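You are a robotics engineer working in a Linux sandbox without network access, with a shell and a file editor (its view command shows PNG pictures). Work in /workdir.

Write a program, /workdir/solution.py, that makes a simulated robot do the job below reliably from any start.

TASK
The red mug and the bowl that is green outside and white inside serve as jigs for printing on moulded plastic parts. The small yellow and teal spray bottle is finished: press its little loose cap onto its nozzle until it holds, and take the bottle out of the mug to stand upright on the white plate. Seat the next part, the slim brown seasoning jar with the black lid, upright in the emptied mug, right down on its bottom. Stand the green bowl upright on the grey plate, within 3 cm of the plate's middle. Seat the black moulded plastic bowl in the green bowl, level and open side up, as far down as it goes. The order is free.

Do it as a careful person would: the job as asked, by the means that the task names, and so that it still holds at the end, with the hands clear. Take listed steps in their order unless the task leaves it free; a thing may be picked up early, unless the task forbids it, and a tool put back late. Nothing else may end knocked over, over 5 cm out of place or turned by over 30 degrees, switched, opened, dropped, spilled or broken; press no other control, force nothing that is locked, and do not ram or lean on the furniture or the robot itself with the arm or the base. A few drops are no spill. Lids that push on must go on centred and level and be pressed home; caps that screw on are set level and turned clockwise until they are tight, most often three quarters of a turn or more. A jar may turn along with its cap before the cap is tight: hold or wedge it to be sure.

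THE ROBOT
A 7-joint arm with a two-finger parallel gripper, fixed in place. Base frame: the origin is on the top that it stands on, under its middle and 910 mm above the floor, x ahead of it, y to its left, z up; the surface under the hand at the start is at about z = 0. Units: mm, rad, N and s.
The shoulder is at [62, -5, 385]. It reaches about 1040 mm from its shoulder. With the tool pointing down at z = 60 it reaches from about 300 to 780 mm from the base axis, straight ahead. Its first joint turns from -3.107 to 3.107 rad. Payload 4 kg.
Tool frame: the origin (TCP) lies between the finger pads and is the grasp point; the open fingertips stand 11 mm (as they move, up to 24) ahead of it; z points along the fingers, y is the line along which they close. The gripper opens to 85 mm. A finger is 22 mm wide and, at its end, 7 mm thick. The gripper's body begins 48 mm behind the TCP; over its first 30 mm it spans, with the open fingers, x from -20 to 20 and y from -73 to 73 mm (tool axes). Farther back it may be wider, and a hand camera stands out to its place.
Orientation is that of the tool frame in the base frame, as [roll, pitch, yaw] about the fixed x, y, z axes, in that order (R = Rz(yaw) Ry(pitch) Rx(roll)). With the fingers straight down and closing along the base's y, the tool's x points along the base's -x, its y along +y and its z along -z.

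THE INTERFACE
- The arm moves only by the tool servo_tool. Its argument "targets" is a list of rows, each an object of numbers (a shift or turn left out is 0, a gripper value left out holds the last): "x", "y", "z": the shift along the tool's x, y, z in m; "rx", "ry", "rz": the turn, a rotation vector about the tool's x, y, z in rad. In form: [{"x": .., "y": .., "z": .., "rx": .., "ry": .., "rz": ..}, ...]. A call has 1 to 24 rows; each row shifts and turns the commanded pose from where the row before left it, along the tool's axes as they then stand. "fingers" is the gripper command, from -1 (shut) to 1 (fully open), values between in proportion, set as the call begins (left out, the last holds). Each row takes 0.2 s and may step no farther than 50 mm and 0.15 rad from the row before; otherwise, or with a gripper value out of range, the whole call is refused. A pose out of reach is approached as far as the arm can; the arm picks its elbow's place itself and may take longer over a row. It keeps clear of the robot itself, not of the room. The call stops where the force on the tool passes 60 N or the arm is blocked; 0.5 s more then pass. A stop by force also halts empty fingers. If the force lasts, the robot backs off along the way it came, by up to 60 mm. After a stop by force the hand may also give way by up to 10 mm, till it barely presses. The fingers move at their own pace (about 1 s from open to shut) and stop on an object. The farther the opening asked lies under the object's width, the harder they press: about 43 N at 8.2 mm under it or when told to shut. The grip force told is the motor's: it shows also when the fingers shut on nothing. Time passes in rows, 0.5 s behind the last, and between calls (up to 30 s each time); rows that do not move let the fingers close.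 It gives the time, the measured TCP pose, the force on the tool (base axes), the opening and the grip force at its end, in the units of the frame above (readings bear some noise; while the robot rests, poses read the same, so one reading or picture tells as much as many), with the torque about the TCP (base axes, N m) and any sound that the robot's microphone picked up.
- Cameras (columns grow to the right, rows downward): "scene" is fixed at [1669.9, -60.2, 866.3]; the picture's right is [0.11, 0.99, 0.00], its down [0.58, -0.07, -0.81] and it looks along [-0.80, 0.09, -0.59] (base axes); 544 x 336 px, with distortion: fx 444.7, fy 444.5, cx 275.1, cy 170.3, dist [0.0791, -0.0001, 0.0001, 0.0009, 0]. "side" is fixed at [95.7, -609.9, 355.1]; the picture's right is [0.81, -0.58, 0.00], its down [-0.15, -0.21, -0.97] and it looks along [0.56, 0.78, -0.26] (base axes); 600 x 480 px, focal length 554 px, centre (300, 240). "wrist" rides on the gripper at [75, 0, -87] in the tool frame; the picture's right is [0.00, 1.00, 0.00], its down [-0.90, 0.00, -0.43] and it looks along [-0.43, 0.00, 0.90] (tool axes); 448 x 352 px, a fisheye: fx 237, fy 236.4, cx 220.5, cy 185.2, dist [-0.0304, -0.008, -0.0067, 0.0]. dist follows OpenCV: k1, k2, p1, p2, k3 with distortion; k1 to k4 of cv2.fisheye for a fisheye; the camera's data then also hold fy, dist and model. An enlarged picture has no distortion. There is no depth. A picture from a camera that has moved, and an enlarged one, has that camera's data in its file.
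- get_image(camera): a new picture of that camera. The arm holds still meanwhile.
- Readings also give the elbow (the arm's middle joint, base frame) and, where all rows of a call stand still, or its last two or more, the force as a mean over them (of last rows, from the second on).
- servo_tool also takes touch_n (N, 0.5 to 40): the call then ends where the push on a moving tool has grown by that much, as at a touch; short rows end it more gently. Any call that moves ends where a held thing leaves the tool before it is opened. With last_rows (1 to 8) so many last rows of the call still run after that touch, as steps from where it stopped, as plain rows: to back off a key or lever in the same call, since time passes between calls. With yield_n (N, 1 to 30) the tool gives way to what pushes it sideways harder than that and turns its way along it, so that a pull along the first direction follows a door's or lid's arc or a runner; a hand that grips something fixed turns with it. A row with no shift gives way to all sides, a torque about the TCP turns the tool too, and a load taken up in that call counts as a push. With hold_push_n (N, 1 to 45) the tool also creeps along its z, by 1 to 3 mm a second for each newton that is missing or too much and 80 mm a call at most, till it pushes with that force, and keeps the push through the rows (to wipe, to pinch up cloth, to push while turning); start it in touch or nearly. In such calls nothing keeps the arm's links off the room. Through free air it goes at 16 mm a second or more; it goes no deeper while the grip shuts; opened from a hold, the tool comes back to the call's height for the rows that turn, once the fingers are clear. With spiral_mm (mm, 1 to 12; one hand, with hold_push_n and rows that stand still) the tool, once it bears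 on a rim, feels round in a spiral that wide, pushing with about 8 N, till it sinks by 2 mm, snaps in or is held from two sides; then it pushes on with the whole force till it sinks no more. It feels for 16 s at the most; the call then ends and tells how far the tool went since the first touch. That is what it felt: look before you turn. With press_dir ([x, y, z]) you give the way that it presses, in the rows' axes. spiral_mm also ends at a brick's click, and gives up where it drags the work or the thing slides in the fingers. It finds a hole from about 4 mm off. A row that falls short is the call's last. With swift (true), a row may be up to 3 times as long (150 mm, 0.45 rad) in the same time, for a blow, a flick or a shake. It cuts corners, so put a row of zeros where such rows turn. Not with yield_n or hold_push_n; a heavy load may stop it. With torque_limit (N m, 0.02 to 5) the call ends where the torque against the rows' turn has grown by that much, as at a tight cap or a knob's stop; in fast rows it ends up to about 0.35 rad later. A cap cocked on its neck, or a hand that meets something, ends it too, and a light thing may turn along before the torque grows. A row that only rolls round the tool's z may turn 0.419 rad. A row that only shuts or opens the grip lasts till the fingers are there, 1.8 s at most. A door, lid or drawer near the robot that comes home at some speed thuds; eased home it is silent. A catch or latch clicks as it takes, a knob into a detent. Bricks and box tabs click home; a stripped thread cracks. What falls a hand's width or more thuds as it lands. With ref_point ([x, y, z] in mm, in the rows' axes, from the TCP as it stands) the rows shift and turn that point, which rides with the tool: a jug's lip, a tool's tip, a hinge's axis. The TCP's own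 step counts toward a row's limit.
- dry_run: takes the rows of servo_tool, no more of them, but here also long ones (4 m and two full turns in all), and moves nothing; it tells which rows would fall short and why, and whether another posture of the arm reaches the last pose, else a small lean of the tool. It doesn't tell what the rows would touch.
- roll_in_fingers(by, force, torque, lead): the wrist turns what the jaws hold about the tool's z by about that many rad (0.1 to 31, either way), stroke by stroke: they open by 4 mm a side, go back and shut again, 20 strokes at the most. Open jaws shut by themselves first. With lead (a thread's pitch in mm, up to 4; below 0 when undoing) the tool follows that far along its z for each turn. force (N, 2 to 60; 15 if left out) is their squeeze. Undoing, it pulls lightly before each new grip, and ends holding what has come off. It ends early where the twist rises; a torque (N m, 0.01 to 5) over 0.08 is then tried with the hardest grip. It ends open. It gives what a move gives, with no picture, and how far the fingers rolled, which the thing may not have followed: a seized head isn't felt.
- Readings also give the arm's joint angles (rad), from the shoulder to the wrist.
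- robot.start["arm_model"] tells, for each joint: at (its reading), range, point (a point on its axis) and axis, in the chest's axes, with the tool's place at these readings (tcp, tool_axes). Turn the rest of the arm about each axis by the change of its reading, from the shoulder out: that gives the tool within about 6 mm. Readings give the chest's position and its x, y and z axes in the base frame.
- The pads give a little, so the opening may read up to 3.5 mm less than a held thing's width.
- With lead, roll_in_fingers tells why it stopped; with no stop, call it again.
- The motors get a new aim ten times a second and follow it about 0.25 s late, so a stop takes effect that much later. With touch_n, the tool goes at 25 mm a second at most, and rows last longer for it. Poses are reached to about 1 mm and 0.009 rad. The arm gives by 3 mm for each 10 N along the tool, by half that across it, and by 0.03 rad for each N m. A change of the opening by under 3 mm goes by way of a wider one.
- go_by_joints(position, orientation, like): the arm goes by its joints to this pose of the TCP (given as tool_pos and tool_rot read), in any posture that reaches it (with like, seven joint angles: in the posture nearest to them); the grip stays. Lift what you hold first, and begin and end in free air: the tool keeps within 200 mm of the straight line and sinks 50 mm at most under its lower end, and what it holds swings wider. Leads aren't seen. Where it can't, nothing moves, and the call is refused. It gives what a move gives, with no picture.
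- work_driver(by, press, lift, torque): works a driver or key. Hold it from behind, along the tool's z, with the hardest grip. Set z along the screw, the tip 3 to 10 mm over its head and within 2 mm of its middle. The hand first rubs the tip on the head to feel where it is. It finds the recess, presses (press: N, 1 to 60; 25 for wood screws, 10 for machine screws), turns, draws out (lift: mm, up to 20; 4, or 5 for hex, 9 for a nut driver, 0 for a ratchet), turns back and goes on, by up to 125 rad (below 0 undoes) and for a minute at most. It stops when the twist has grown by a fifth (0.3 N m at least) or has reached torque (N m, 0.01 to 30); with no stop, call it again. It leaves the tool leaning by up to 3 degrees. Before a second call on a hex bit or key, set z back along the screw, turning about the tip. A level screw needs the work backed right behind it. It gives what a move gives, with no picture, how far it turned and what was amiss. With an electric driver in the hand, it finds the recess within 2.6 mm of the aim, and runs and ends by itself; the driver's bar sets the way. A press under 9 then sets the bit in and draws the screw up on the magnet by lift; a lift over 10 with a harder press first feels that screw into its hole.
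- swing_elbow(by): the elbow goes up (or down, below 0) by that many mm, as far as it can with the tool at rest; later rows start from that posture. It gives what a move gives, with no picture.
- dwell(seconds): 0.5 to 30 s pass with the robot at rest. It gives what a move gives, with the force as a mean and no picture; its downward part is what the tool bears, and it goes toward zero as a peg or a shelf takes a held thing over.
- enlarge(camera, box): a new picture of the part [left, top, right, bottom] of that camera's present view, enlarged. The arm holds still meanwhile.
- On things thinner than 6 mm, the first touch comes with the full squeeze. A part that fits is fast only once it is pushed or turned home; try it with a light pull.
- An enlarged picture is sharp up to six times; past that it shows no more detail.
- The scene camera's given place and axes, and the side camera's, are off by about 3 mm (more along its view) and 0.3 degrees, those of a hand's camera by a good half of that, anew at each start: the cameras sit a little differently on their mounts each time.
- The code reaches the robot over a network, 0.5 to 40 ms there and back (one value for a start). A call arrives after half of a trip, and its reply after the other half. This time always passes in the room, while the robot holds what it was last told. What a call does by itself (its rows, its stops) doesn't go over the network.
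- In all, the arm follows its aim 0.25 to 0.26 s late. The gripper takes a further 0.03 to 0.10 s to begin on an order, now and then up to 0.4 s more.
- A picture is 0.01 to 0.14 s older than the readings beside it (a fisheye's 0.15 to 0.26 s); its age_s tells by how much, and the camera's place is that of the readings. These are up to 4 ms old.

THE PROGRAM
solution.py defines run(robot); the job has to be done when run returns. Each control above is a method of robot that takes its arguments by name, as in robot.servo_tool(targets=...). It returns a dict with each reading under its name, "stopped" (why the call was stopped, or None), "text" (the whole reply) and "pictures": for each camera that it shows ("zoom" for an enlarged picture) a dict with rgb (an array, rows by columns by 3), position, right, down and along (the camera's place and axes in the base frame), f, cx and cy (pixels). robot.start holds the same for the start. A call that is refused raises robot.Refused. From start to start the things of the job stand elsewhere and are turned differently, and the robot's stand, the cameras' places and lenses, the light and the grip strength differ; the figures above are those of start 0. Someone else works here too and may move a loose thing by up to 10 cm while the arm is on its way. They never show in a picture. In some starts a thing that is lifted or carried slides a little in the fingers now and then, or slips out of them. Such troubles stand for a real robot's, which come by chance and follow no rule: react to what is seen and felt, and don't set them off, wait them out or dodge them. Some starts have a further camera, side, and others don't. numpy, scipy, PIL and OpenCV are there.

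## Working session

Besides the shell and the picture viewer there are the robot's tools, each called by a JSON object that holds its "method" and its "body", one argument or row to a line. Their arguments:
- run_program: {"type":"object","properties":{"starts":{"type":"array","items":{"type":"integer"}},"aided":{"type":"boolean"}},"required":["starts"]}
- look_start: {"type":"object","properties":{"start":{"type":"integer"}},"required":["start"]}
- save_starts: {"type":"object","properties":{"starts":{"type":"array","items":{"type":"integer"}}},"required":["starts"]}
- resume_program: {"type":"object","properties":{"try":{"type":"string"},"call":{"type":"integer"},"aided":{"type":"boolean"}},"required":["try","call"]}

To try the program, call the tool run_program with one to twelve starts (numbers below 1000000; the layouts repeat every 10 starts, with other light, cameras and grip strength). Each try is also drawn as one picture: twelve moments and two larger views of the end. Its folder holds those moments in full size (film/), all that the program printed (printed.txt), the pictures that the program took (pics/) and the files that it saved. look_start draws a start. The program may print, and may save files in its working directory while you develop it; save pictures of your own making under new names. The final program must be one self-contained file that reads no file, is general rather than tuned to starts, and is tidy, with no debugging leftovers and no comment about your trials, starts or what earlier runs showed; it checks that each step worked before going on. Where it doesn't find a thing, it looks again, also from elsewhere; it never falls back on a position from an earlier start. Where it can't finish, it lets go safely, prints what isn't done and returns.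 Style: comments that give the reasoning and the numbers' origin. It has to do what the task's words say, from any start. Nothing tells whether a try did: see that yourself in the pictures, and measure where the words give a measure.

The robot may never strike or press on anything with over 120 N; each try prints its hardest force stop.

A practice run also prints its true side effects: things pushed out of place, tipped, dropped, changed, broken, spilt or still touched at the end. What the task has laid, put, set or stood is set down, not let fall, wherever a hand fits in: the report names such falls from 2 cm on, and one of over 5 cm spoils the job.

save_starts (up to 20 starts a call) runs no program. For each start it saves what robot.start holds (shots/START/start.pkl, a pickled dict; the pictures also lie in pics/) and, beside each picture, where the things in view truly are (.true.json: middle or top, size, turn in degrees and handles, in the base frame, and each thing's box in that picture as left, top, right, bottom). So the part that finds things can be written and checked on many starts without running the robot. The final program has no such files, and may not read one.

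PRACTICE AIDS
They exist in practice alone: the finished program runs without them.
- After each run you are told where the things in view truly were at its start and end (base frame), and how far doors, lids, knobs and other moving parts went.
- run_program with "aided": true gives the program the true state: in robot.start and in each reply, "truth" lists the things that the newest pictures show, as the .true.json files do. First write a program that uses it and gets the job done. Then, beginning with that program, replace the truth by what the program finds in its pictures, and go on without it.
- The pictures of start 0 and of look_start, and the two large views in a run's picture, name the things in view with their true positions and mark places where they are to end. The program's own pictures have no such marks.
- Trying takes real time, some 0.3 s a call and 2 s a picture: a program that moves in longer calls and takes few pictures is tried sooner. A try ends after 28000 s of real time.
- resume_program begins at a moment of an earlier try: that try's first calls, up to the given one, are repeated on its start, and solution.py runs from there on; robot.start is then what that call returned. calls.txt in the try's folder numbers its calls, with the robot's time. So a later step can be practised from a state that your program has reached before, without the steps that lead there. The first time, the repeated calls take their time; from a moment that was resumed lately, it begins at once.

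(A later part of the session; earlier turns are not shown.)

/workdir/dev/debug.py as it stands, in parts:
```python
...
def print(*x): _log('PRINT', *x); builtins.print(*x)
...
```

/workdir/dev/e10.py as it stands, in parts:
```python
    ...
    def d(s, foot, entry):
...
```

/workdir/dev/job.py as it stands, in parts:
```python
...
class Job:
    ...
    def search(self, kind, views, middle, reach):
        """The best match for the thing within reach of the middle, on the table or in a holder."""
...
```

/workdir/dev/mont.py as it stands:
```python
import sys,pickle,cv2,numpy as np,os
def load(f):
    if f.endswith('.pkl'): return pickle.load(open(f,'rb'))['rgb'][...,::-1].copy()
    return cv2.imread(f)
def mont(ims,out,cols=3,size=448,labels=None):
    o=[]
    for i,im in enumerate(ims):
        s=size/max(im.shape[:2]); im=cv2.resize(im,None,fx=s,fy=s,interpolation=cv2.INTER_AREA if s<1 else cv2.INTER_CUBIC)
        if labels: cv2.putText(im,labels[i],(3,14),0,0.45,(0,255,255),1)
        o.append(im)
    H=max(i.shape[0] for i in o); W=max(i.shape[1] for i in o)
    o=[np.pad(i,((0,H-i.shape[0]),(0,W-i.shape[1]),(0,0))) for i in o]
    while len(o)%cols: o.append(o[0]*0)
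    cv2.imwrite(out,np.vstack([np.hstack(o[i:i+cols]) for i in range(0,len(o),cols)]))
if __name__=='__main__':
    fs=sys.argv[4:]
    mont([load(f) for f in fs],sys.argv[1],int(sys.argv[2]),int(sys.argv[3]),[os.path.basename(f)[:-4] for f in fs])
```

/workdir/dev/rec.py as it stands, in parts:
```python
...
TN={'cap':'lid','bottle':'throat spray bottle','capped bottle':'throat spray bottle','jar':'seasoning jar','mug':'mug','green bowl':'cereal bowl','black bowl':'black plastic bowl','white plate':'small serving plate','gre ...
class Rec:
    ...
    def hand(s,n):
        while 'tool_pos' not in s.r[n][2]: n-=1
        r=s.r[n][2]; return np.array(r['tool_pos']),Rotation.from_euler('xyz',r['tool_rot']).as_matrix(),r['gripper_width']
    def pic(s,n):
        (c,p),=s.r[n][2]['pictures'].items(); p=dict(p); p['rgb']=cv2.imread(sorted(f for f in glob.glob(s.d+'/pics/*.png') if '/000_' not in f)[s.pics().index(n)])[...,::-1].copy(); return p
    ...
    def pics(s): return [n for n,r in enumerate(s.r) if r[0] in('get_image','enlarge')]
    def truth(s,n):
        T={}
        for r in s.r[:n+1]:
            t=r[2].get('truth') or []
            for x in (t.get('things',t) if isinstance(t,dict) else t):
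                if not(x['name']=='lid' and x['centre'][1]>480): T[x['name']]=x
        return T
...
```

```bash
cd /workdir; cat dev/lg.sh; for s in 100 101 102 103 104 105 106 107; do echo $s $(grep -o "variant.*" runs/021_start$s/log.txt); done; awk '/FAULT loose|FAULT back cap/{p=1} p' runs/021_start102/log.txt | sed 's/  */ /g' | grep -v " measure <" | cut -c1-170 | head -70
```

```text
#!/bin/sh
# lg.sh RUN FROM TO : compact log
awk -v a=$2 -v b=$3 '$1>=a && $1<=b' /workdir/runs/*$1/log.txt | grep -v "  measure <" | sed 's/stopped in row/ROW/; s/: the force on the tool changed by as much *a* */ touch/; s/np.float64//g; s/  */ /g; s/ T \[[^]]*\]//' | cut -c1-${4:-170}
100 variant 0
101 variant 1
102 variant 0
103 variant 1
104 variant 0
105 variant 0
106 variant 1
107 variant 0
 40 PRINT FAULT loose cap
 40 cap_bottle RAISES Trouble('x')
 40 PRINT Trouble: x
 40 take_stock
 41 . servo 1 {'fingers': -0.24} [727.2 -19.6 184. ] F [-0.1, 0.2, 0.5] T [-0.02, 0.02, 0.01] w 32.1 
 42 . servo 1 {'fingers': 0.18} [727.2 -19.6 184. ] F [-0.1, -0.1, 0.1] T [0.0, -0.02, -0.01] w 50.3 
 43 . servo 2 [726.9 -19.9 244.5] F [0.2, 0.4, -0.6] T [0.01, -0.04, -0.01] w 50.3 
 43 survey ['white plate', 'grey plate', 'green bowl', 'black bowl', 'mug', 'bottle', 'jar', 'cap']
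 44 . servo 4 [699.1 100.6 299.6] F [1.3, -0.4, -0.4] T [0.03, 0.03, 0.03] w 50.3 
 47 . servo 6 [519.8 80.3 329.2] F [-0.1, 0.2, -0.4] T [0.0, 0.0, 0.01] w 50.3 
 49 recognise 'white plate' -> <white plate [332.1 -16.4 0. ] tilt 0.0 sc 0.98 ERR [-2.9 0.6 -0.5] ttilt 0>
 49 recognise 'grey plate' -> <grey plate [887.7 9.6 0. ] tilt 0.0 sc 0.95 ERR [-2.3 -0.4 0. ] ttilt 0>
 49 recognise 'green bowl' -> <green bowl [897.5 198.6 0. ] tilt 0.0 sc 0.93 ERR [-2.5 -1.4 0. ] ttilt 0>
 49 recognise 'black bowl' -> <black bowl [760.1 307. 0. ] tilt 0.0 sc 0.86 ERR [-1.9 0. -0.5] ttilt 0>
 49 recognise 'mug' -> <mug [727.1 -20.5 0. ] tilt 0.0 sc 0.88 ERR [-2.9 -1. -0.5] ttilt 0>
 49 search 'bottle' array([727. , -19.8, 7. ]) np.float64(125.0) -> <bottle [727. -19.8 7. ] tilt 0.0 sc 0.61 ERR [-3. 0.2 0. ] ttilt 0>
 49 recognise 'bottle' -> <bottle [727. -19.8 7. ] tilt 0.0 sc 0.61 ERR [-3. 0.2 0. ] ttilt 0>
 49 search 'jar' array([601.5, 230.8, 0. ]) np.float64(125.0) -> <jar [601.5 230.8 0. ] tilt 0.0 sc 0.61 ERR [-2.5 -0.2 0. ] ttilt 0>
 49 recognise 'jar' -> <jar [601.5 230.7 0. ] tilt 0.0 sc 0.61 ERR [-2.5 -0.3 0. ] ttilt 0>
 49 search 'cap' np.float64(460.0) -> <cap [579.8 284.3 0. ] tilt 0.0 sc 0.64 ERR [-150.2 304.3 -152. ] ttilt 0>
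 49 take_stock -> True
 49 cap_bottle
 50 . dwell 0 {'seconds': 1.0} [520.2 80.4 329. ] F [-0.2, -0.4, -0.2] T [0.01, 0.01, -0.01] w 50.3 
 50 pick 'cap' 'bottle'
 50 plan_grip <cap [579.8 284.3 0. ] tilt 0.0 sc 0.64 ERR [-150.2 304.3 -152. ] ttilt 0> <cap [727. -19.8 150. ] tilt 0.0 sc 0.00 ERR [-3. 0.2 -2. ] ttilt 0> None -> (arr
 50 approach 'cap'
 51 . servo 12 [553.9 272.2 230.4] F [0.3, -0.9, -0.5] T [0.02, 0.03, 0.03] w 50.3 stopped in row 12: the arm was blocked (hand on something ou 
 51 approach RAISES Trouble('the arm stopped: stopped in row 12: the arm was blocked (hand on something outside); the commanded pose is now the measured one')
 51 pick RAISES Trouble('the arm stopped: stopped in row 12: the arm was blocked (hand on something outside); the commanded pose is now the measured one')
 51 cap_bottle RAISES Trouble('the arm stopped: stopped in row 12: the arm was blocked (hand on something outside); the commanded pose is now the measured one')
 51 PRINT Trouble: the arm stopped: stopped in row 12: the arm was blocked (hand on something outside); the commanded pose is now the measured one
 51 take_stock
 51 survey ['white plate', 'grey plate', 'green bowl', 'black bowl', 'mug', 'bottle', 'jar', 'cap']
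 52 . servo 10 [701.1 103.5 300.1] F [0.2, -0.1, -0.2] T [-0.07, 0.04, 0.01] w 50.3 
 55 . servo 6 [519.7 82.3 328.7] F [-1.4, 0.7, 0.1] T [0.02, 0.01, 0.02] w 50.3 
 57 recognise 'white plate' -> <white plate [332.4 -16.3 0. ] tilt 0.0 sc 0.98 ERR [-2.6 0.7 -0.5] ttilt 0>
 57 recognise 'grey plate' -> <grey plate [887.7 9.1 0. ] tilt 0.0 sc 0.91 ERR [-2.3 -0.9 0. ] ttilt 0>
 57 recognise 'green bowl' -> <green bowl [898. 198.6 0. ] tilt 0.0 sc 0.92 ERR [-2. -1.4 0. ] ttilt 0>
 57 recognise 'black bowl' -> <black bowl [760.2 306.7 0. ] tilt 0.0 sc 0.85 ERR [-1.8 -0.3 -0.5] ttilt 0>
 57 recognise 'mug' -> <mug [727.3 -21.1 0. ] tilt 0.0 sc 0.89 ERR [-2.7 -1.6 -0.5] ttilt 0>
 57 search 'bottle' array([727.1, -20.2, 7. ]) np.float64(125.0) -> <bottle [727.1 -20.2 7. ] tilt 0.0 sc 0.61 ERR [-2.9 -0.2 0. ] ttilt 0>
 57 recognise 'bottle' -> <bottle [727.1 -20.2 7. ] tilt 0.0 sc 0.61 ERR [-2.9 -0.2 0. ] ttilt 0>
 57 search 'jar' array([601.6, 230.7, 0. ]) np.float64(125.0) -> <jar [601.6 230.7 0. ] tilt 0.0 sc 0.60 ERR [-2.4 -0.3 0. ] ttilt 0>
 57 recognise 'jar' -> <jar [601.6 230.7 0. ] tilt 0.0 sc 0.60 ERR [-2.4 -0.3 0. ] ttilt 0>
 57 search 'cap' array([579.9, 282.4, 0. ]) np.float64(125.0) -> <cap [727.1 -20.9 150. ] tilt 0.0 sc 0.65 ERR [-2.9 -0.9 -2. ] ttilt 0>
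 57 recognise 'cap' -> <cap [579.8 282.4 0. ] tilt 0.0 sc 0.55 ERR [-150.2 302.4 -152. ] ttilt 0>
 57 take_stock -> True
 57 cap_bottle
 58 . dwell 0 {'seconds': 1.0} [520.2 82.1 328.4] F [0.4, 0.1, 0.6] T [0.02, 0.0, 0.0] w 50.3 
 58 pick 'cap' 'bottle'
 58 plan_grip <cap [579.8 282.4 0. ] tilt 0.0 sc 0.55 ERR [-150.2 302.4 -152. ] ttilt 0> <cap [727.1 -20.2 150. ] tilt 0.0 sc 0.00 ERR [-2.9 -0.2 -2. ] ttilt 0> None -> (
 58 approach 'cap'
 59 . servo 12 [552.7 273.2 232.2] F [0.4, 1.1, 0.1] T [-0.09, 0.07, -0.07] w 50.3 stopped in row 12: the arm was blocked; the commanded pose i 
 59 approach RAISES Trouble('the arm stopped: stopped in row 12: the arm was blocked; the commanded pose is now the measured one')
 59 pick RAISES Trouble('the arm stopped: stopped in row 12: the arm was blocked; the commanded pose is now the measured one')
 59 cap_bottle RAISES Trouble('the arm stopped: stopped in row 12: the arm was blocked; the commanded pose is now the measured one')
 59 PRINT Trouble: the arm stopped: stopped in row 12: the arm was blocked; the commanded pose is now the measured one
 59 take_stock
 59 survey ['white plate', 'grey plate', 'green bowl', 'black bowl', 'mug', 'bottle', 'jar', 'cap']
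 60 . servo 10 [700.9 99.3 299.8] F [-0.2, 0.3, -0.1] T [0.01, -0.01, 0.02] w 50.3 
 63 . servo 6 [519.5 81. 331. ] F [-0.3, 0.2, -0.6] T [0.01, 0.01, 0.0] w 50.3 
 65 recognise 'white plate' -> <white plate [332.3 -16.4 0. ] tilt 0.0 sc 0.98 ERR [-2.7 0.6 -0.5] ttilt 0>
 65 recognise 'grey plate' -> <grey plate [887.8 9.5 0. ] tilt 0.0 sc 0.91 ERR [-2.2 -0.5 0. ] ttilt 0>
 65 recognise 'green bowl' -> <green bowl [898. 198.8 0. ] tilt 0.0 sc 0.93 ERR [-2. -1.2 0. ] ttilt 0>
 65 recognise 'black bowl' -> <black bowl [760.5 306.8 0. ] tilt 0.0 sc 0.87 ERR [-1.5 -0.2 -0.5] ttilt 0>
 65 recognise 'mug' -> <mug [727.4 -20.8 0. ] tilt 0.0 sc 0.87 ERR [-2.6 -1.3 -0.5] ttilt 0>
 65 search 'bottle' array([727.1, -20.1, 7. ]) np.float64(125.0) -> <bottle [727.1 -20.1 7. ] tilt 0.0 sc 0.62 ERR [-2.9 -0.1 0. ] ttilt 0>
 65 recognise 'bottle' -> <bottle [727.1 -20.1 7. ] tilt 0.0 sc 0.62 ERR [-2.9 -0.1 0. ] ttilt 0>
 65 search 'jar' array([601.6, 230.8, 0. ]) np.float64(125.0) -> <jar [601.6 230.8 0. ] tilt 0.0 sc 0.61 ERR [-2.4 -0.2 0. ] ttilt 0>
 65 recognise 'jar' -> <jar [601.6 230.8 0. ] tilt 0.0 sc 0.61 ERR [-2.4 -0.2 0. ] ttilt 0>
```

View /workdir/runs/021_start102/film.png

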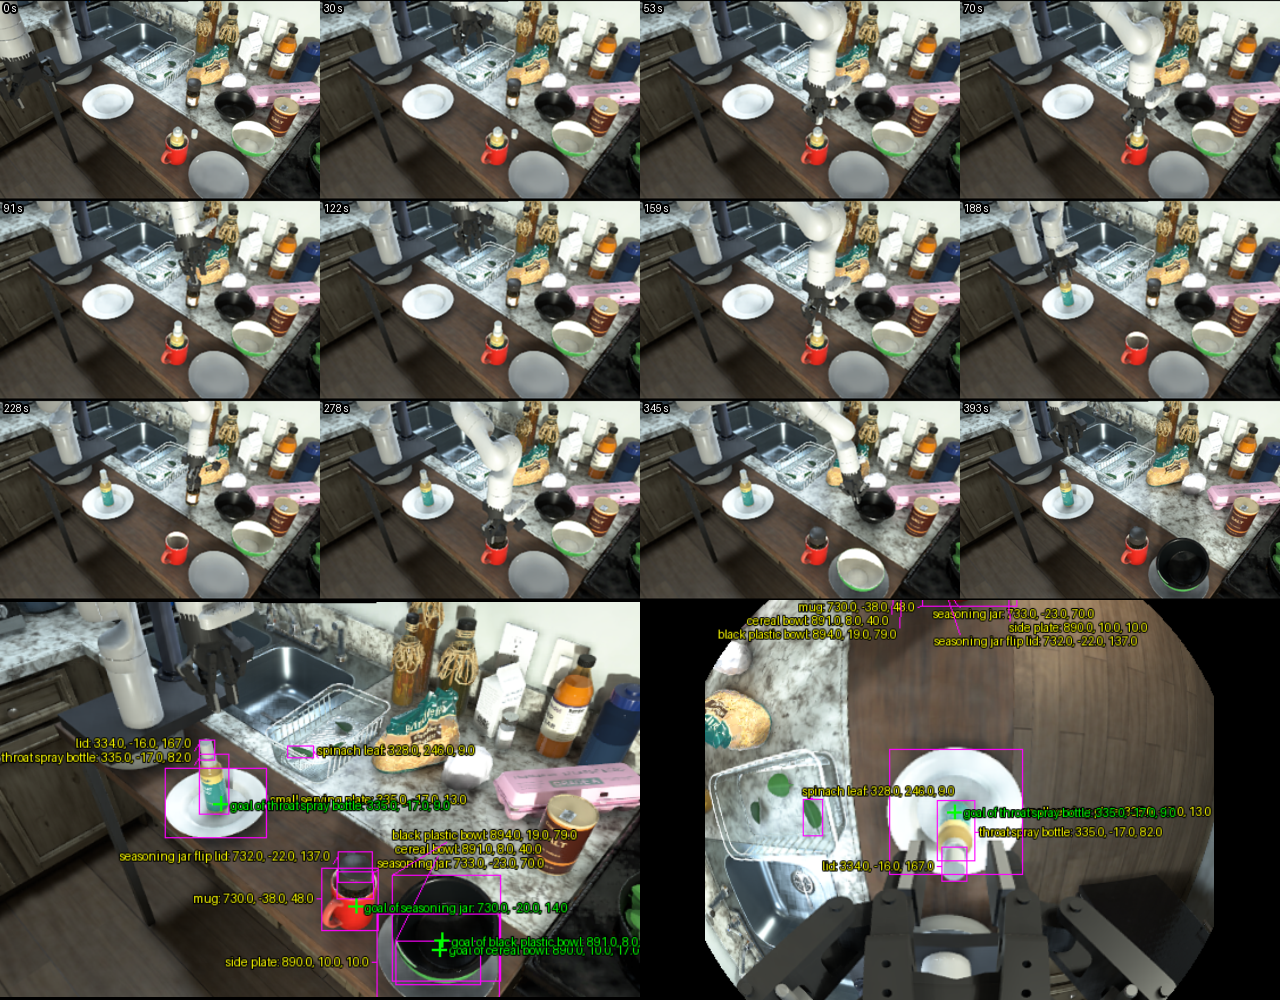

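```bash
cd /workdir/dev; grep "plan_grip <cap" ../runs/021_start102/log.txt | sed 's/.*None ->//' ; python3 - <<'E'
from rec import *
R=Rec('021_start102')
for n in (50,51,59):
    r=R.r[n][2]; print(n,r['tool_pos'],r['tool_rot'],r.get('joint angles'),r.get('elbow'))
print(R.r[51][2]['text'][:900])
E
```

```text
 (array([ 1. , -0.2,  0. ]), 1, np.float64(0.0))
 (array([-0.9, -0.5,  0. ]), 1, np.float64(0.6000000000000001))
 (array([-0.9, -0.5,  0. ]), 1, np.float64(0.6000000000000001))
 (array([-0.9, -0.5,  0. ]), 1, np.float64(0.6000000000000001))
 (array([-0.9, -0.5,  0. ]), 1, np.float64(0.6000000000000001))
50 [520.2, 80.4, 329.0] [3.141, -0.203, 0.148] [0.049, 0.323, -0.164, 1.759, 0.082, 0.862, -0.098] [190.6, 2.9, 781.8]
51 [553.9, 272.2, 230.4] [3.141, -0.541, -0.883] [1.086, 0.843, 0.55, 1.408, 0.169, 0.981, -1.676] [213.3, 278.8, 662.8]
59 [552.7, 273.2, 232.2] [3.134, -0.532, -0.858] [1.08, 0.834, 0.541, 1.412, 0.171, 0.979, -1.655] [216.1, 273.1, 662.4]
t: 88.6
tool_pos: [553.9, 272.2, 230.4]
tool_rot: [3.141, -0.541, -0.883]
ft_force: [0.3, -0.9, -0.5]
torque: [0.02, 0.03, 0.03]
gripper_width: 50.3
grasp_force: 0.1
joint angles: [1.086, 0.843, 0.55, 1.408, 0.169, 0.981, -1.676]
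elbow: [213.3, 278.8, 662.8]
joints allow a turn about the tool's z of: [2.269, -5.236]
the wrist leant on something, up to 65 N
chest position: [0.1, -0.0, 384.8]
chest axes: [[1.0, 0.0001, 0.0001], [-0.0001, 1.0, 0.0002], [-0.0001, -0.0002, 1.0]]
hardest press of base, trunk or arm so far: 35 N
stops so far: 1
stopped in row 12: the arm was blocked (hand on something outside); the commanded pose is now the measured one
```

```bash
cd /workdir; python3 -c "
from PIL import Image
a=Image.open('start0/pics/000_scene.png').resize((1088,672),Image.LANCZOS); b=Image.open('start0/pics/000_side.png').resize((840,672),Image.LANCZOS)
c=Image.new('RGB',(1928,672)); c.paste(a,(0,0)); c.paste(b,(1088,0)); c.save('/tmp/ss.png')"; ls runs/021_start102/pics | head; ls shots | head -30 | tr '\n' ' '
```

```text
000_scene.json
000_scene.png
000_side.json
000_side.png
000_wrist.json
000_wrist.png
005_wrist.json
005_wrist.png
009_wrist.json
009_wrist.png
0 1 10 11 12 13 14 15 16 17 18 19 2 3 4 5 6 7 8 9 
```

View /tmp/ss.png

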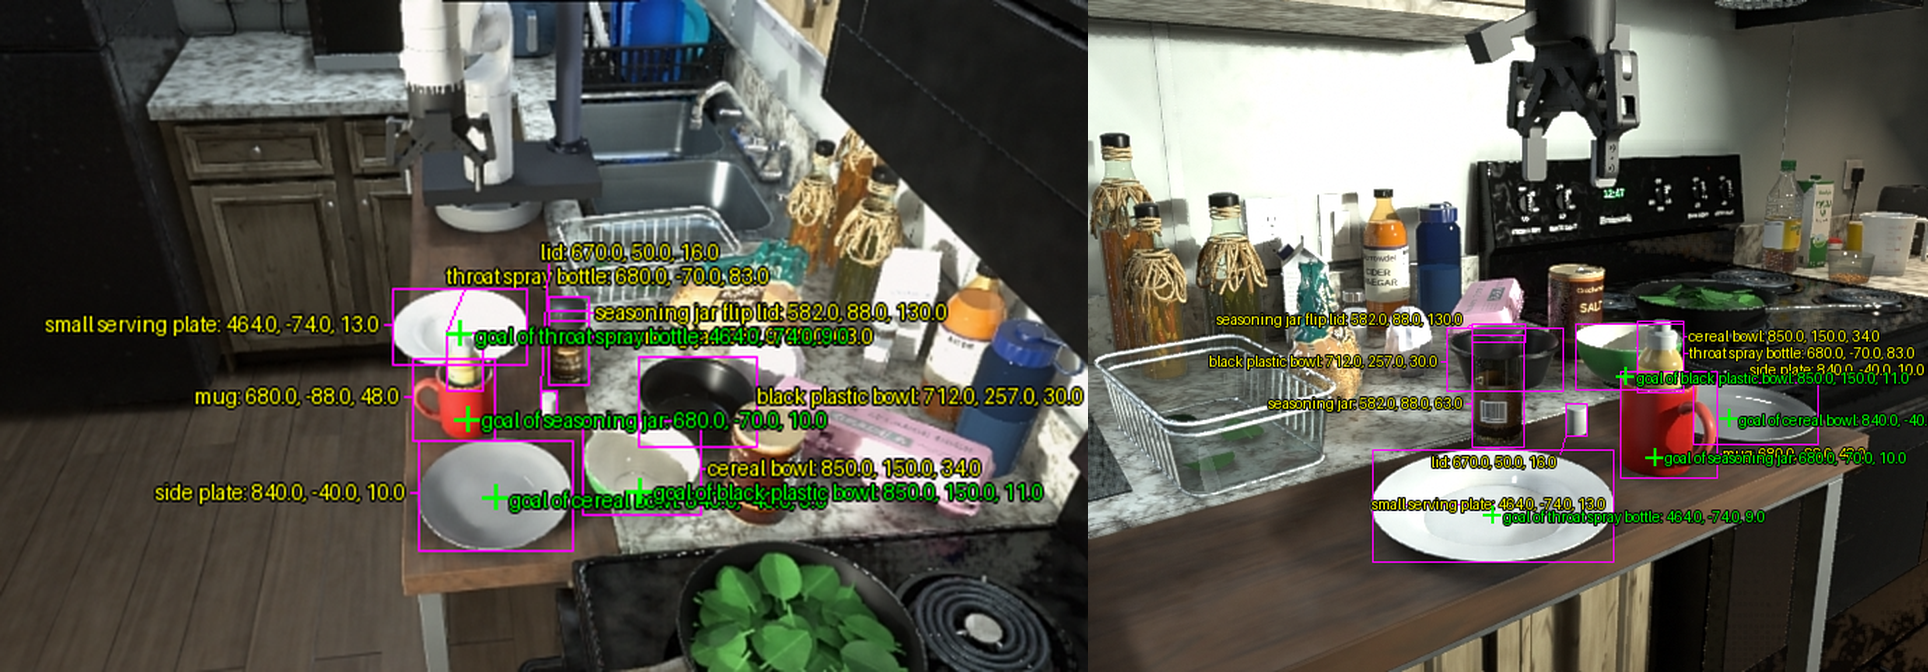

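```bash
cd /workdir; for s in 100 104 105 107; do echo "== $s"; awk '/FAULT loose/{p=1} /transfer .*bottle/{p=0} p' runs/021_start$s/log.txt | grep "'cap'\|PRINT\|snap\|'bottle' ->" | grep -v "measure <\|survey" | sed 's/  */ /g; s/np.float64//g' | cut -c1-140 | head -8; done; for s in 102 104; do echo "== $s"; awk '/FAULT askew/{p=1} p' runs/021_start$s/log.txt | grep "bowl' .*->\|PRINT\|measure <black" | sed 's/  */ /g; s/np.float64//g; s/<.*> -> </</' | cut -c1-150 | head -14; done
```

```text
== 100
 33 PRINT FAULT loose cap
 33 PRINT Trouble: x
 42 recognise 'bottle' -> <bottle [680.7 -70.4 7. ] tilt 0.0 sc 0.65 ERR [ 0.7 -0.4 0. ] ttilt 0>
 42 search 'cap' (460.0) -> None
 51 search 'cap' (460.0) -> <cap [680.8 -70.5 150. ] tilt 0.0 sc 0.69 ERR [ 0.8 -0.5 -2. ] ttilt 0>
 52 pick 'cap' 'bottle'
 52 approach 'cap'
 56 recognise 'cap' -> <cap [680.5 -69.7 150. ] tilt 0.0 sc 0.76 ERR [ 0.5 0.3 -2. ] ttilt 0>
== 104
 48 PRINT FAULT loose cap
 48 PRINT Trouble: x
 57 recognise 'bottle' -> <bottle [632.5 -19.4 7. ] tilt 0.0 sc 0.66 ERR [2.5 0.6 0. ] ttilt 0>
 57 search 'cap' (460.0) -> None
 66 search 'cap' (460.0) -> None
== 105
 32 PRINT FAULT loose cap
 32 PRINT Trouble: x
 41 recognise 'bottle' -> <bottle [679.9 -19.1 7. ] tilt 0.0 sc 0.64 ERR [-0.1 0.9 0. ] ttilt 0>
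 41 search 'cap' (460.0) -> None
 50 search 'cap' (460.0) -> <cap [680. -19.6 150. ] tilt 0.0 sc 0.69 ERR [-0. 0.4 -2. ] ttilt 0>
 51 pick 'cap' 'bottle'
 51 approach 'cap'
 55 recognise 'cap' -> <cap [679. -19.2 150. ] tilt 0.0 sc 0.81 ERR [-1. 0.8 -2. ] ttilt 0>
== 107
 51 PRINT FAULT loose cap
 51 PRINT Trouble: x
 60 recognise 'bottle' -> <bottle [679. -19.3 7. ] tilt 0.0 sc 0.61 ERR [-1. 0.7 0. ] ttilt 0>
 60 search 'cap' (460.0) -> None
 69 search 'cap' (460.0) -> None
== 102
255 PRINT FAULT askew
259 PRINT Trouble: x
266 search 'green bowl' array([887.2, 5.4, 6. ]) (125.0) -> None
266 recognise 'green bowl' -> None
266 search 'green bowl' (460.0) -> None
266 search 'black bowl' (460.0) -> None
275 search 'green bowl' array([888. , 5.5, 6. ]) (125.0) -> None
275 recognise 'green bowl' -> None
275 search 'green bowl' (460.0) -> None
275 search 'black bowl' (460.0) -> None
275 PRINT Not done: seating the cap in or on the bottle.
275 PRINT Not done: seating the green bowl in or on the grey plate.
275 PRINT Not done: seating the black bowl in or on the green bowl.
== 104
287 PRINT FAULT askew
291 PRINT Trouble: x
298 search 'green bowl' array([791.5, 13.7, 6. ]) (125.0) -> None
298 recognise 'green bowl' -> None
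298 search 'green bowl' (460.0) -> None
298 search 'black bowl' (460.0) -> None
307 search 'green bowl' array([791.4, 13.5, 6. ]) (125.0) -> None
307 recognise 'green bowl' -> None
307 search 'green bowl' (460.0) -> None
307 search 'black bowl' (460.0) -> None
354 PRINT FAULT back capped bottle
354 PRINT Trouble: x
364 search 'green bowl' (460.0) -> None
364 search 'black bowl' (460.0) -> None
```

```bash
cd /workdir/dev; python3 - <<'E'
from rec import *
ims=[]
for s in (102,104,103,101,106):
    R=Rec('021_start%d'%s); T=R.truth(10**6)
    print(s,[(k,T[TN[k]]['centre'],T[TN[k]]['tilt']) for k in('green bowl','black bowl')])
    P=[n for n in R.pics() if R.r[n][0]=='get_image']
    n=[n for n in P if np.linalg.norm(R.hand(n)[0]-(700,100,300))<10][-1]
    ims.append(cv2.resize(R.pic(n)['rgb'][:260,40:400,::-1],None,fx=1.3,fy=1.3,interpolation=cv2.INTER_CUBIC))
ims.append(ims[0]*0)
cv2.imwrite('/tmp/m.png',np.vstack([np.hstack(ims[:3]),np.hstack(ims[3:])]))
E
for s in 103 106; do echo "== $s"; awk '/transfer .green/{p=1} p' ../runs/021_start$s/log.txt | grep "measure_held\|PRINT\|plan_grip\|measure <grey" | sed 's/  */ /g; s/np.float64//g; s/<.*> -> </</; s/plan_grip.*->/plan/' | cut -c1-150 | head -12; done
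```

```text
102 [('green bowl', [891.0, 8.0, 40.0], 0), ('black bowl', [894.0, 19.0, 79.0], 26)]
104 [('green bowl', [790.0, 14.0, 40.0], 0), ('black bowl', [797.0, 23.0, 80.0], 26)]
103 [('green bowl', [825.0, 38.0, 47.0], 30), ('black bowl', [712.0, 257.0, 30.0], 0)]
101 [('green bowl', [843.0, 136.0, 45.0], 24), ('black bowl', [809.0, 266.0, 52.0], 31)]
106 [('green bowl', [890.0, 159.0, 34.0], 0), ('black bowl', [883.0, 154.0, 72.0], 22)]
== 103
270 plan (array([-0.9, -0.5, 0. ]), 1, (0.8))
275 measure <grey plate [851.9 -82.1 0. ] tilt 0.0 sc 0.90 ERR [ 2.9 -3.1 0. ] ttilt 0>
279 plan (array([-0.9, -0.3, 0. ]), 1, (0.8))
284 measure <grey plate [851.6 -82. 0. ] tilt 0.0 sc 0.94 ERR [ 2.6 -3. 0. ] ttilt 0>
297 measure_held -> <green bowl [832. 80.1 132.4] tilt 3.0 sc 0.00 ERR [ 4.9 -3.3 -0.7] ttilt 1> hs 0.94 inhand [-50. -59.8 62.1] axis [ 41.3 -12. ]
302 measure_held -> <green bowl [723.7 -71.1 174.4] tilt 0.9 sc 0.00 ERR [ 3.4 3.4 -0.6] ttilt 2> hs 0.92 inhand [-49.3 -60.5 62.2] axis [ 41.1 -11.3]
302 measure <grey plate [851.8 -77.4 0. ] tilt 0.0 sc 0.93 ERR [2.8 1.6 0. ] ttilt 0>
306 measure_held -> <green bowl [851.4 -77. 44.1] tilt 2.9 sc 0.00 ERR [3. 2.4 2.1] ttilt 3> hs 0.91 inhand [-46.2 -63.6 58. ] axis [41.6 -8.4]
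306 measure <grey plate [852.3 -77.4 0. ] tilt 0.0 sc 0.16 ERR [3.3 1.6 0. ] ttilt 0>
311 measure_held -> <green bowl [723.8 -80.9 174.2] tilt 1.6 sc 0.00 ERR [1.9 0.8 2.2] ttilt 2> hs 0.92 inhand [-45.7 -63. 57.5] axis [40.8 -8.1]
311 measure <grey plate [852.4 -77.5 0. ] tilt 0.0 sc 0.93 ERR [3.4 1.5 0. ] ttilt 0>
315 measure_held -> <green bowl [852.8 -77.3 37.8] tilt 0.2 sc 0.00 ERR [0.9 0.8 1.8] ttilt 0> hs 0.92 inhand [-46.1 -62.6 57.2] axis [40.8 -8.2]
== 106
253 plan (array([-0.8, -0.6, 0. ]), 1, (0.8))
258 measure <grey plate [892.3 10.8 0. ] tilt 0.0 sc 0.95 ERR [2.3 0.8 0. ] ttilt 0>
271 measure_held -> <green bowl [902.2 202.6 138.5] tilt 5.1 sc 0.00 ERR [ 0.7 -0.1 2.3] ttilt 6> hs 0.94 inhand [-47.2 -61.3 55.5] axis [ 41.6 -10.1]
276 measure_held -> <green bowl [762.4 -6.4 174. ] tilt 2.4 sc 0.00 ERR [-0.5 0.4 0.9] ttilt 2> hs 0.93 inhand [-47.5 -62. 57.2] axis [40.6 -8.7]
276 measure <grey plate [890. 11.1 0. ] tilt 0.0 sc 0.94 ERR [0. 1.1 0. ] ttilt 0>
281 measure_held -> <green bowl [888.5 8.1 36.8] tilt 1.4 sc 0.00 ERR [-0.1 -0.2 1.8] ttilt 1> hs 0.95 inhand [-47.2 -60.9 56.2] axis [41.1 -9.4]
281 measure <grey plate [890.9 10.9 0. ] tilt 0.0 sc 0.19 ERR [0.9 0.9 0. ] ttilt 0>
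286 measure_held -> <green bowl [763.9 -12. 177.5] tilt 1.9 sc 0.00 ERR [-0.7 0.1 1.5] ttilt 1> hs 0.92 inhand [-48.2 -62. 57.4] axis [40.1 -8.4]
286 measure <grey plate [889.9 11.1 0. ] tilt 0.0 sc 0.93 ERR [-0.1 1.1 0. ] ttilt 0>
290 measure_held -> <green bowl [889.2 8.3 38.3] tilt 2.2 sc 0.00 ERR [-0.2 0.4 2.3] ttilt 1> hs 0.96 inhand [-47.2 -61.2 56.5] axis [41.1 -9.6]
290 measure <grey plate [891. 11. 0.] tilt 0.0 sc 0.19 ERR [1. 1. 0.] ttilt 0>
296 measure_held -> <green bowl [761.7 -12.8 174.3] tilt 1.6 sc 0.00 ERR [-1. -0.4 2.3] ttilt 1> hs 0.91 inhand [-48. -60.9 56.1] axis [40.1 -9.1]
```

View /tmp/m.png

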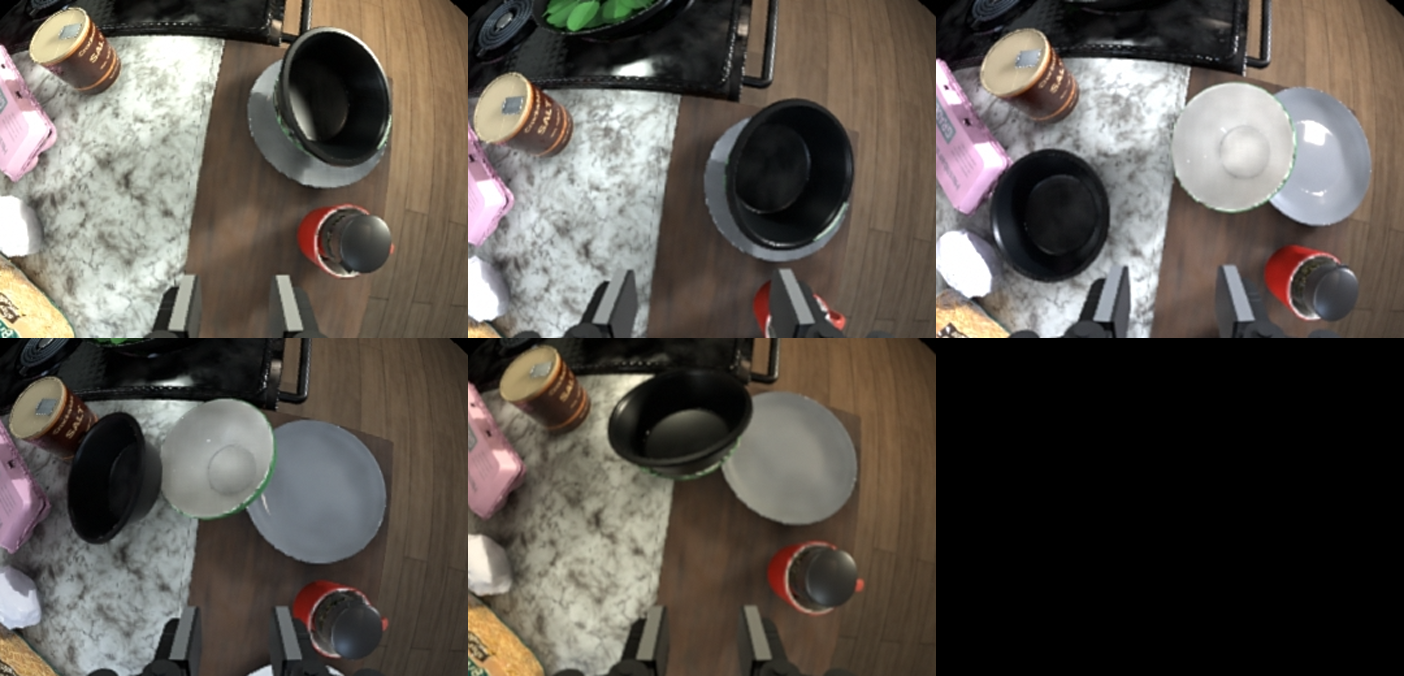

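```bash
cd /workdir; grep -h "measure <grey\|measure <green\|measure <mug" runs/013*/log.txt runs/020*/log.txt >/dev/null; python3 - <<'E'
import glob,re
from collections import defaultdict
D=defaultdict(list)
for f in sorted(glob.glob('runs/013*/log.txt')+glob.glob('runs/020*/log.txt')):
    L=open(f).read().split('\n')
    for i,l in enumerate(L):
        if ' set_down array' in l:
            m=re.search(r'-> <([a-z ]+) \[.*sc ([\d.]+) ERR \[(.*?)\]',L[i-1])
            if m and 'measure <' in L[i-1]: D[m[1]].append(float(m[2]))
for k,v in D.items(): print(k,sorted(v))
E
dev/lg.sh 021_start103 315 340 150 | grep -v "^... \. servo.*fingers"
```

```text
grey plate [0.87, 0.88, 0.89, 0.89, 0.9, 0.9, 0.91, 0.91, 0.91, 0.92, 0.92, 0.93, 0.93, 0.93, 0.93, 0.93, 0.94, 0.94, 0.94, 0.94, 0.94, 0.94]
green bowl [0.55, 0.55, 0.62, 0.7, 0.7, 0.71, 0.71, 0.73, 0.74, 0.75, 0.75, 0.75, 0.75, 0.75, 0.78, 0.79, 0.8, 0.81, 0.82, 0.84, 0.89, 0.9]
mug [0.91, 0.91, 0.92, 0.92, 0.93, 0.93, 0.93, 0.93, 0.93, 0.93, 0.93, 0.94, 0.94, 0.94, 0.94, 0.94, 0.94, 0.94, 0.94, 0.95, 0.95, 0.95]
315 measure_held -> <green bowl [852.8 -77.3 37.8] tilt 0.2 sc 0.00 ERR [0.9 0.8 1.8] ttilt 0> hs 0.92 inhand [-46.1 -62.6 57.2] axis [40.8 -8.2]
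316 . servo 4 [ 857.4 -152.3 239.1] F [-0.1, -1.0, -3.6] w 11.3 
317 . servo 4 [ 725.6 -153.8 238. ] F [0.1, -0.4, -3.3] w 11.3 
320 measure_held -> <green bowl [722.4 -80.3 174.8] tilt 0.3 sc 0.00 ERR [1.4 1.6 1.8] ttilt 0> hs 0.93 inhand [-45.7 -63.2 58. ] axis [40.8 -7.9]
320 recognise 'grey plate' -> <grey plate [852.3 -77.5 0. ] tilt 0.0 sc 0.91 ERR [3.3 1.5 0. ] ttilt 0>
321 . servo 4 [ 854.7 -150.9 240.6] F [0.2, -0.6, -2.8] w 11.3 
322 !!! SLID cereal bowl [-24.2 -66.6 34.3] -> [-27.3 -66.5 39.1] tilt 2 at [854.0, -80.0, 65.0]
322 . servo 4 [ 858. -152.7 102.3] F [0.2, -0.4, -2.3] w 9.9 
324 measure_held -> <green bowl [853.9 -78.7 32.3] tilt 1.5 sc 0.00 ERR [1.8 0.2 2.3] ttilt 2> hs 0.78 inhand [-49.1 -61.6 62. ] axis [40.6 -9.4]
325 . servo 5 [ 855.4 -151.3 243. ] F [-0.2, 0.0, -3.4] w 9.4 
326 . servo 4 [ 726.5 -152.4 243.7] F [-0.6, -1.1, -3.2] w 9.4 
329 measure_held -> <green bowl [723.1 -77.3 175.8] tilt 0.7 sc 0.00 ERR [1.3 1.3 1.8] ttilt 0> hs 0.93 inhand [-49.6 -62.9 62.8] axis [41. -8.6]
329 recognise 'grey plate' -> <grey plate [851.9 -77.5 0. ] tilt 0.0 sc 0.93 ERR [2.9 1.5 0. ] ttilt 0>
330 !!! SLID cereal bowl [-27.5 -66.6 39.5] -> [-37.7 -59.1 49.2] tilt 8 at [851.0, -84.0, 194.0]
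330 . servo 4 [ 854. -152.5 245.3] F [0.3, 0.3, -4.4] w 5.7 
331 . servo 4 [ 853.9 -152.9 104.7] F [0.7, -0.7, -3.5] w 5.7 
333 measure_held RAISES Trouble('the green bowl has slipped too far in the fingers')
333 bring_over RAISES Trouble('the green bowl has slipped too far in the fingers')
333 transfer RAISES Trouble('the green bowl has slipped too far in the fingers')
333 PRINT Trouble: the green bowl has slipped too far in the fingers
333 take_stock
333 put_back
334 . servo 5 [ 854.5 -151.5 271.8] F [-0.4, 1.7, -5.7] w 5.7 
335 . servo 13 [795.7 -24.1 275.9] F [0.1, -0.1, -2.5] w 5.7 
335 PRINT On the way back: the arm fell short
336 . servo 24 {'touch_n': 4} [795.8 -23.6 205.6] F [0.8, -0.4, -2.6] w 5.7 
337 . servo 24 {'touch_n': 4} [796. -22.7 134.8] F [0.5, 0.3, -3.0] w 5.7 
338 !!! MOVED side plate [849.0, -79.0, 10.0] [850.0, -76.0, 21.0] 13
338 . servo 24 {'touch_n': 4} [796. -21.9 87.6] F [0.1, 0.8, 0.9] w 5.7 ROW 18 touch
339 !!! MOVED cereal bowl [847.0, 30.0, 44.0] [844.0, 32.0, 44.0] 7
340 !!! MOVED cereal bowl [844.0, 32.0, 44.0] [844.0, 37.0, 42.0] 15
```

```bash
cd /workdir; python3 - <<'E'
import glob,re
for f in sorted(glob.glob('runs/01[0-3]*/log.txt')+glob.glob('runs/02*/log.txt')):
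    L=open(f).read().split('\n'); last=None; moves=[]; grip=0
    for i,l in enumerate(L):
        n=l[:3]
        if "'fingers': -1.0" in l: grip=int(n); moves=[]
        m=re.search(r'\. servo (\d+) (\{.*?\})? ?\[(.*?)\] F.* w ([\d.]+)',l)
        if m: moves.append([round(float(x)) for x in m[3].split()]+[float(m[4])])
        if 'PRINT Trouble' in l and ('left the f' in l or 'slipped' in l):
            k=[x for x in L[:i] if ' pick ' in x and 'RAISES' not in x][-1].split("'")[1]
            print(f[5:17],k,'slipped' if 'slipped' in l else 'OUT','move#',len(moves)-1,moves[0],moves[-2:] if len(moves)>2 else moves[-1])
E
```

```text
011_start63/ black bowl OUT move# 1 [663, 198, 68, 5.4] [663, 198, 199, 0.0]
011_start64/ bottle OUT move# 1 [624, 95, 160, 30.5] [623, 94, 272, 0.0]
013_start74/ green bowl OUT move# 1 [727, 184, 67, 11.0] [723, 181, 194, 0.0]
013_start74/ black bowl OUT move# 2 [592, 279, 68, 5.1] [[593, 282, 199, 4.5], [602, 237, 199, 0.2]]
013_start75/ green bowl OUT move# 1 [776, 187, 66, 9.8] [777, 189, 198, 0.0]
013_start75/ black bowl OUT move# 1 [618, 329, 68, 4.6] [619, 328, 200, 0.0]
021_start100 capped bottle OUT move# 1 [465, -74, 158, 30.4] [465, -75, 206, 14.0]
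021_start100 capped bottle slipped move# 1 [466, -75, 158, 30.4] [467, -75, 203, 24.6]
021_start101 green bowl slipped move# 12 [776, 193, 63, 11.1] [[828, 81, 238, 9.7], [704, 62, 236, 5.6]]
021_start101 green bowl slipped move# 12 [780, 176, 64, 11.1] [[874, -57, 245, 11.1], [726, -96, 247, 5.5]]
021_start101 green bowl slipped move# 6 [768, 152, 73, 10.4] [[835, 82, 236, 5.4], [832, 82, 102, 5.4]]
021_start101 black bowl slipped move# 17 [716, 260, 68, 4.5] [[674, -40, 254, 2.6], [675, -43, 246, 3.1]]
021_start103 green bowl slipped move# 17 [755, 63, 62, 12.4] [[854, -152, 245, 5.7], [854, -153, 105, 5.7]]
021_start105 green bowl OUT move# 1 [776, 193, 63, 11.6] [774, 193, 195, 0.1]
```

```bash
cd /workdir; python3 - <<'E'
import glob,re,numpy as np
for f in sorted(glob.glob('runs/013*/log.txt')+glob.glob('runs/02*/log.txt')):
    L=open(f).read().split('\n'); moves=[]; out=[]
    for i,l in enumerate(L):
        if "'fingers': -1.0" in l: moves=[]
        m=re.search(r'\. servo (\d+) (\{.*?\})? ?\[(.*?)\] F.* w ([\d.]+)',l)
        if m: moves.append(1)
        m=re.search(r'SLID (.*?) \[(.*?)\] -> \[(.*?)\] tilt (\d+) at \[(.*?)\]',l)
        if m:
            d=np.array(m[3].split(),float)-np.array(m[2].split(),float)
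            out.append('%s#%d:%.0f'%(m[1][:4],len(moves),np.linalg.norm(d)))
    print(f[5:17],' '.join(out))
E
```

```text
013_start70/ 
013_start71/ 
013_start72/ cere#5:8
013_start73/ 
013_start74/ blac#2:79
013_start75/ 
013_start76/ 
013_start77/ cere#4:10
013_start78/ 
013_start79/ 
013_start82/ cere#6:8
013_start84/ 
020_start90/ 
020_start91/ 
020_start92/ 
020_start93/ 
020_start94/ 
020_start95/ 
020_start96/ 
020_start97/ lid#1:4
020_start98/ 
020_start99/ 
021_start100 thro#2:4
021_start101 cere#11:4 cere#12:16 cere#15:6 cere#12:20 cere#20:3 cere#5:15 blac#3:5 blac#19:12 blac#22:8 blac#17:7 blac#19:10 blac#20:205 blac#10:5 blac#13:7 blac#17:24 blac#19:214
021_start102 
021_start103 thro#2:4 cere#5:4 cere#13:6 cere#16:16
021_start104 
021_start105 
021_start106 
021_start107 
```

```bash
cd /workdir; awk '/On the way back: the arm fell short/{p=1} p' runs/021_start106/log.txt | grep "plan_grip\|PRINT\|recognise 'green\|servo.*" | grep -B3 -A0 "PRINT" | sed 's/  */ /g; s/np.float64//g; s/ F \[.*//; s/<grey.*None//; s/<green bowl \[[^>]*> None//' | cut -c1-170 | head -24; echo; awk '/On the way back: the arm fell short/{p=1} p' runs/021_start101/log.txt | grep "plan_grip\|PRINT\|recognise 'green\|approach ->\|'fingers': -1\|MOVED cer" | sed 's/  */ /g; s/np.float64//g; s/ F \[.* w/ w/; s/plan_grip.*->/plan/' | cut -c1-140 | head -48
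```

```text
381 PRINT On the way back: the arm fell short
--
392 . servo 6 [520.4 80.3 328.8]
394 plan_grip <green bowl [895.5 155. 0. ] tilt 0.0 sc 0.85 ERR [ 2.5 3. -3. ] ttilt 6>  -> (array([-0.9, -0.5, 0. ]), 1, (0.8))
395 . servo 13 [673.7 124.2 266.6]
395 PRINT Trouble: the arm fell short
--
401 recognise 'green bowl' -> <green bowl [896.5 155.3 0. ] tilt 0.0 sc 0.85 ERR [ 3.5 3.3 -3. ] ttilt 6>
401 plan_grip <green bowl [896.5 155.3 0. ] tilt 0.0 sc 0.85 ERR [ 3.5 3.3 -3. ] ttilt 6>  -> (array([-0.9, -0.5, 0. ]), 1, (0.8))
402 . servo 13 [674.6 123.2 265.5]
402 PRINT Trouble: the arm fell short
--
408 recognise 'green bowl' -> <green bowl [895.9 155. 0. ] tilt 0.0 sc 0.86 ERR [ 2.9 3. -3. ] ttilt 6>
408 plan_grip <green bowl [895.9 155. 0. ] tilt 0.0 sc 0.86 ERR [ 2.9 3. -3. ] ttilt 6>  -> (array([-0.9, -0.5, 0. ]), 1, (0.8))
409 . servo 13 [672.8 123.4 264.4]
409 PRINT Trouble: the arm fell short
--
438 . servo 1 [841.9 18.6 177.5]
439 . servo 4 [817.8 149.4 176.2]
440 . servo 1 [819.5 149. 155.6]
442 PRINT FAULT askew
--
444 . servo 1 {'fingers': -0.72} [803.4 133.3 137.9]
445 . servo 1 {'fingers': -0.29} [803.4 133.5 137.6]

452 PRINT On the way back: the arm fell short
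456 !!! MOVED cereal bowl [853.0, 140.0, 52.0] [848.0, 139.0, 41.0] 10
457 !!! MOVED cereal bowl [848.0, 139.0, 41.0] [848.0, 142.0, 43.0] 18
458 !!! MOVED cereal bowl [848.0, 142.0, 43.0] [844.0, 137.0, 45.0] 23
465 plan (array([-0.9, 0.5, 0. ]), -1, (0.8))
469 recognise 'green bowl' -> <green bowl [847.1 124.4 11.2] tilt 22.9 sc 0.85 ERR [ 2. 0.6 -2.5] ttilt 23>
469 approach -> False
469 plan (array([-1. , 0.2, 0. ]), -1, (0.8))
474 recognise 'green bowl' -> <green bowl [845.1 124.7 12.7] tilt 22.8 sc 0.81 ERR [ 0.8 0.8 -0.9] ttilt 23>
478 recognise 'green bowl' -> <green bowl [842.9 124.3 15.7] tilt 23.0 sc 0.86 ERR [-0.7 0.6 2. ] ttilt 23>
483 approach -> True
484 . servo 1 {'fingers': -1.0} [768.1 152.2 72.8] w 10.4 
497 PRINT Trouble: the green bowl has slipped too far in the fingers
512 plan (array([-0.9, 0.5, 0. ]), -1, (0.8))
516 recognise 'green bowl' -> <green bowl [847. 149.3 0. ] tilt 0.0 sc 0.44 ERR [ 2. 15.3 -11. ] ttilt 25>
520 recognise 'green bowl' -> None
527 recognise 'green bowl' -> <green bowl [848.3 149.4 0. ] tilt 0.0 sc 0.57 ERR [ 3.3 15.4 -11. ] ttilt 25>
527 approach -> False
527 plan (array([-0.9, 0.5, 0. ]), -1, (0.8))
531 recognise 'green bowl' -> <green bowl [846.8 149.5 0. ] tilt 0.0 sc 0.44 ERR [ 1.8 15.5 -11. ] ttilt 25>
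535 recognise 'green bowl' -> None
542 recognise 'green bowl' -> <green bowl [849. 148.9 0. ] tilt 0.0 sc 0.63 ERR [ 4. 14.9 -11. ] ttilt 25>
542 approach -> False
542 plan (array([-0.9, 0.5, 0. ]), -1, (0.8))
546 recognise 'green bowl' -> <green bowl [847. 149.1 0. ] tilt 0.0 sc 0.43 ERR [ 2. 15.1 -11. ] ttilt 25>
550 recognise 'green bowl' -> None
557 recognise 'green bowl' -> <green bowl [848.2 148.9 0. ] tilt 0.0 sc 0.60 ERR [ 3.2 14.9 -11. ] ttilt 25>
557 approach -> False
557 plan (array([-0.9, 0.5, 0. ]), -1, (0.8))
561 recognise 'green bowl' -> <green bowl [847.4 149.2 0. ] tilt 0.0 sc 0.44 ERR [ 2.4 15.2 -11. ] ttilt 25>
565 recognise 'green bowl' -> None
572 recognise 'green bowl' -> <green bowl [848.3 149.1 0. ] tilt 0.0 sc 0.60 ERR [ 3.3 15.1 -11. ] ttilt 25>
572 approach -> False
572 plan (array([-0.9, 0.5, 0. ]), -1, (0.8))
576 recognise 'green bowl' -> <green bowl [846.9 148.9 0. ] tilt 0.0 sc 0.46 ERR [ 1.9 14.9 -11. ] ttilt 25>
580 recognise 'green bowl' -> None
587 recognise 'green bowl' -> <green bowl [848.6 148.7 0. ] tilt 0.0 sc 0.59 ERR [ 3.6 14.7 -11. ] ttilt 25>
587 approach -> False
587 PRINT Trouble: no sound grip on the green bowl
593 recognise 'green bowl' -> <green bowl [848.9 148.6 0. ] tilt 0.0 sc 0.61 ERR [ 3.9 14.6 -11. ] ttilt 25>
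593 plan (array([-0.9, -0.3, 0. ]), -1, (0.0))
607 approach -> True
608 . servo 1 {'fingers': -1.0} [640.8 280.7 67.3] w 4.4 
614 recognise 'green bowl' -> <green bowl [816.2 24.2 6. ] tilt 0.0 sc 0.71 ERR [ -28.8 -111.8 -5. ] ttilt 24>
618 recognise 'green bowl' -> <green bowl [807.2 21.4 6. ] tilt 0.0 sc 0.41 ERR [ -37.8 -114.6 -5. ] ttilt 24>
627 recognise 'green bowl' -> <green bowl [809.3 15.1 17.6] tilt 6.8 sc 0.92 ERR [ -38.2 -117.7 6.4] ttilt 24>
636 recognise 'green bowl' -> <green bowl [810.8 10.6 6. ] tilt 0.0 sc 0.54 ERR [ -34.2 -125.4 -5. ] ttilt 24>
641 PRINT Trouble: the green bowl does not stay in one place
```

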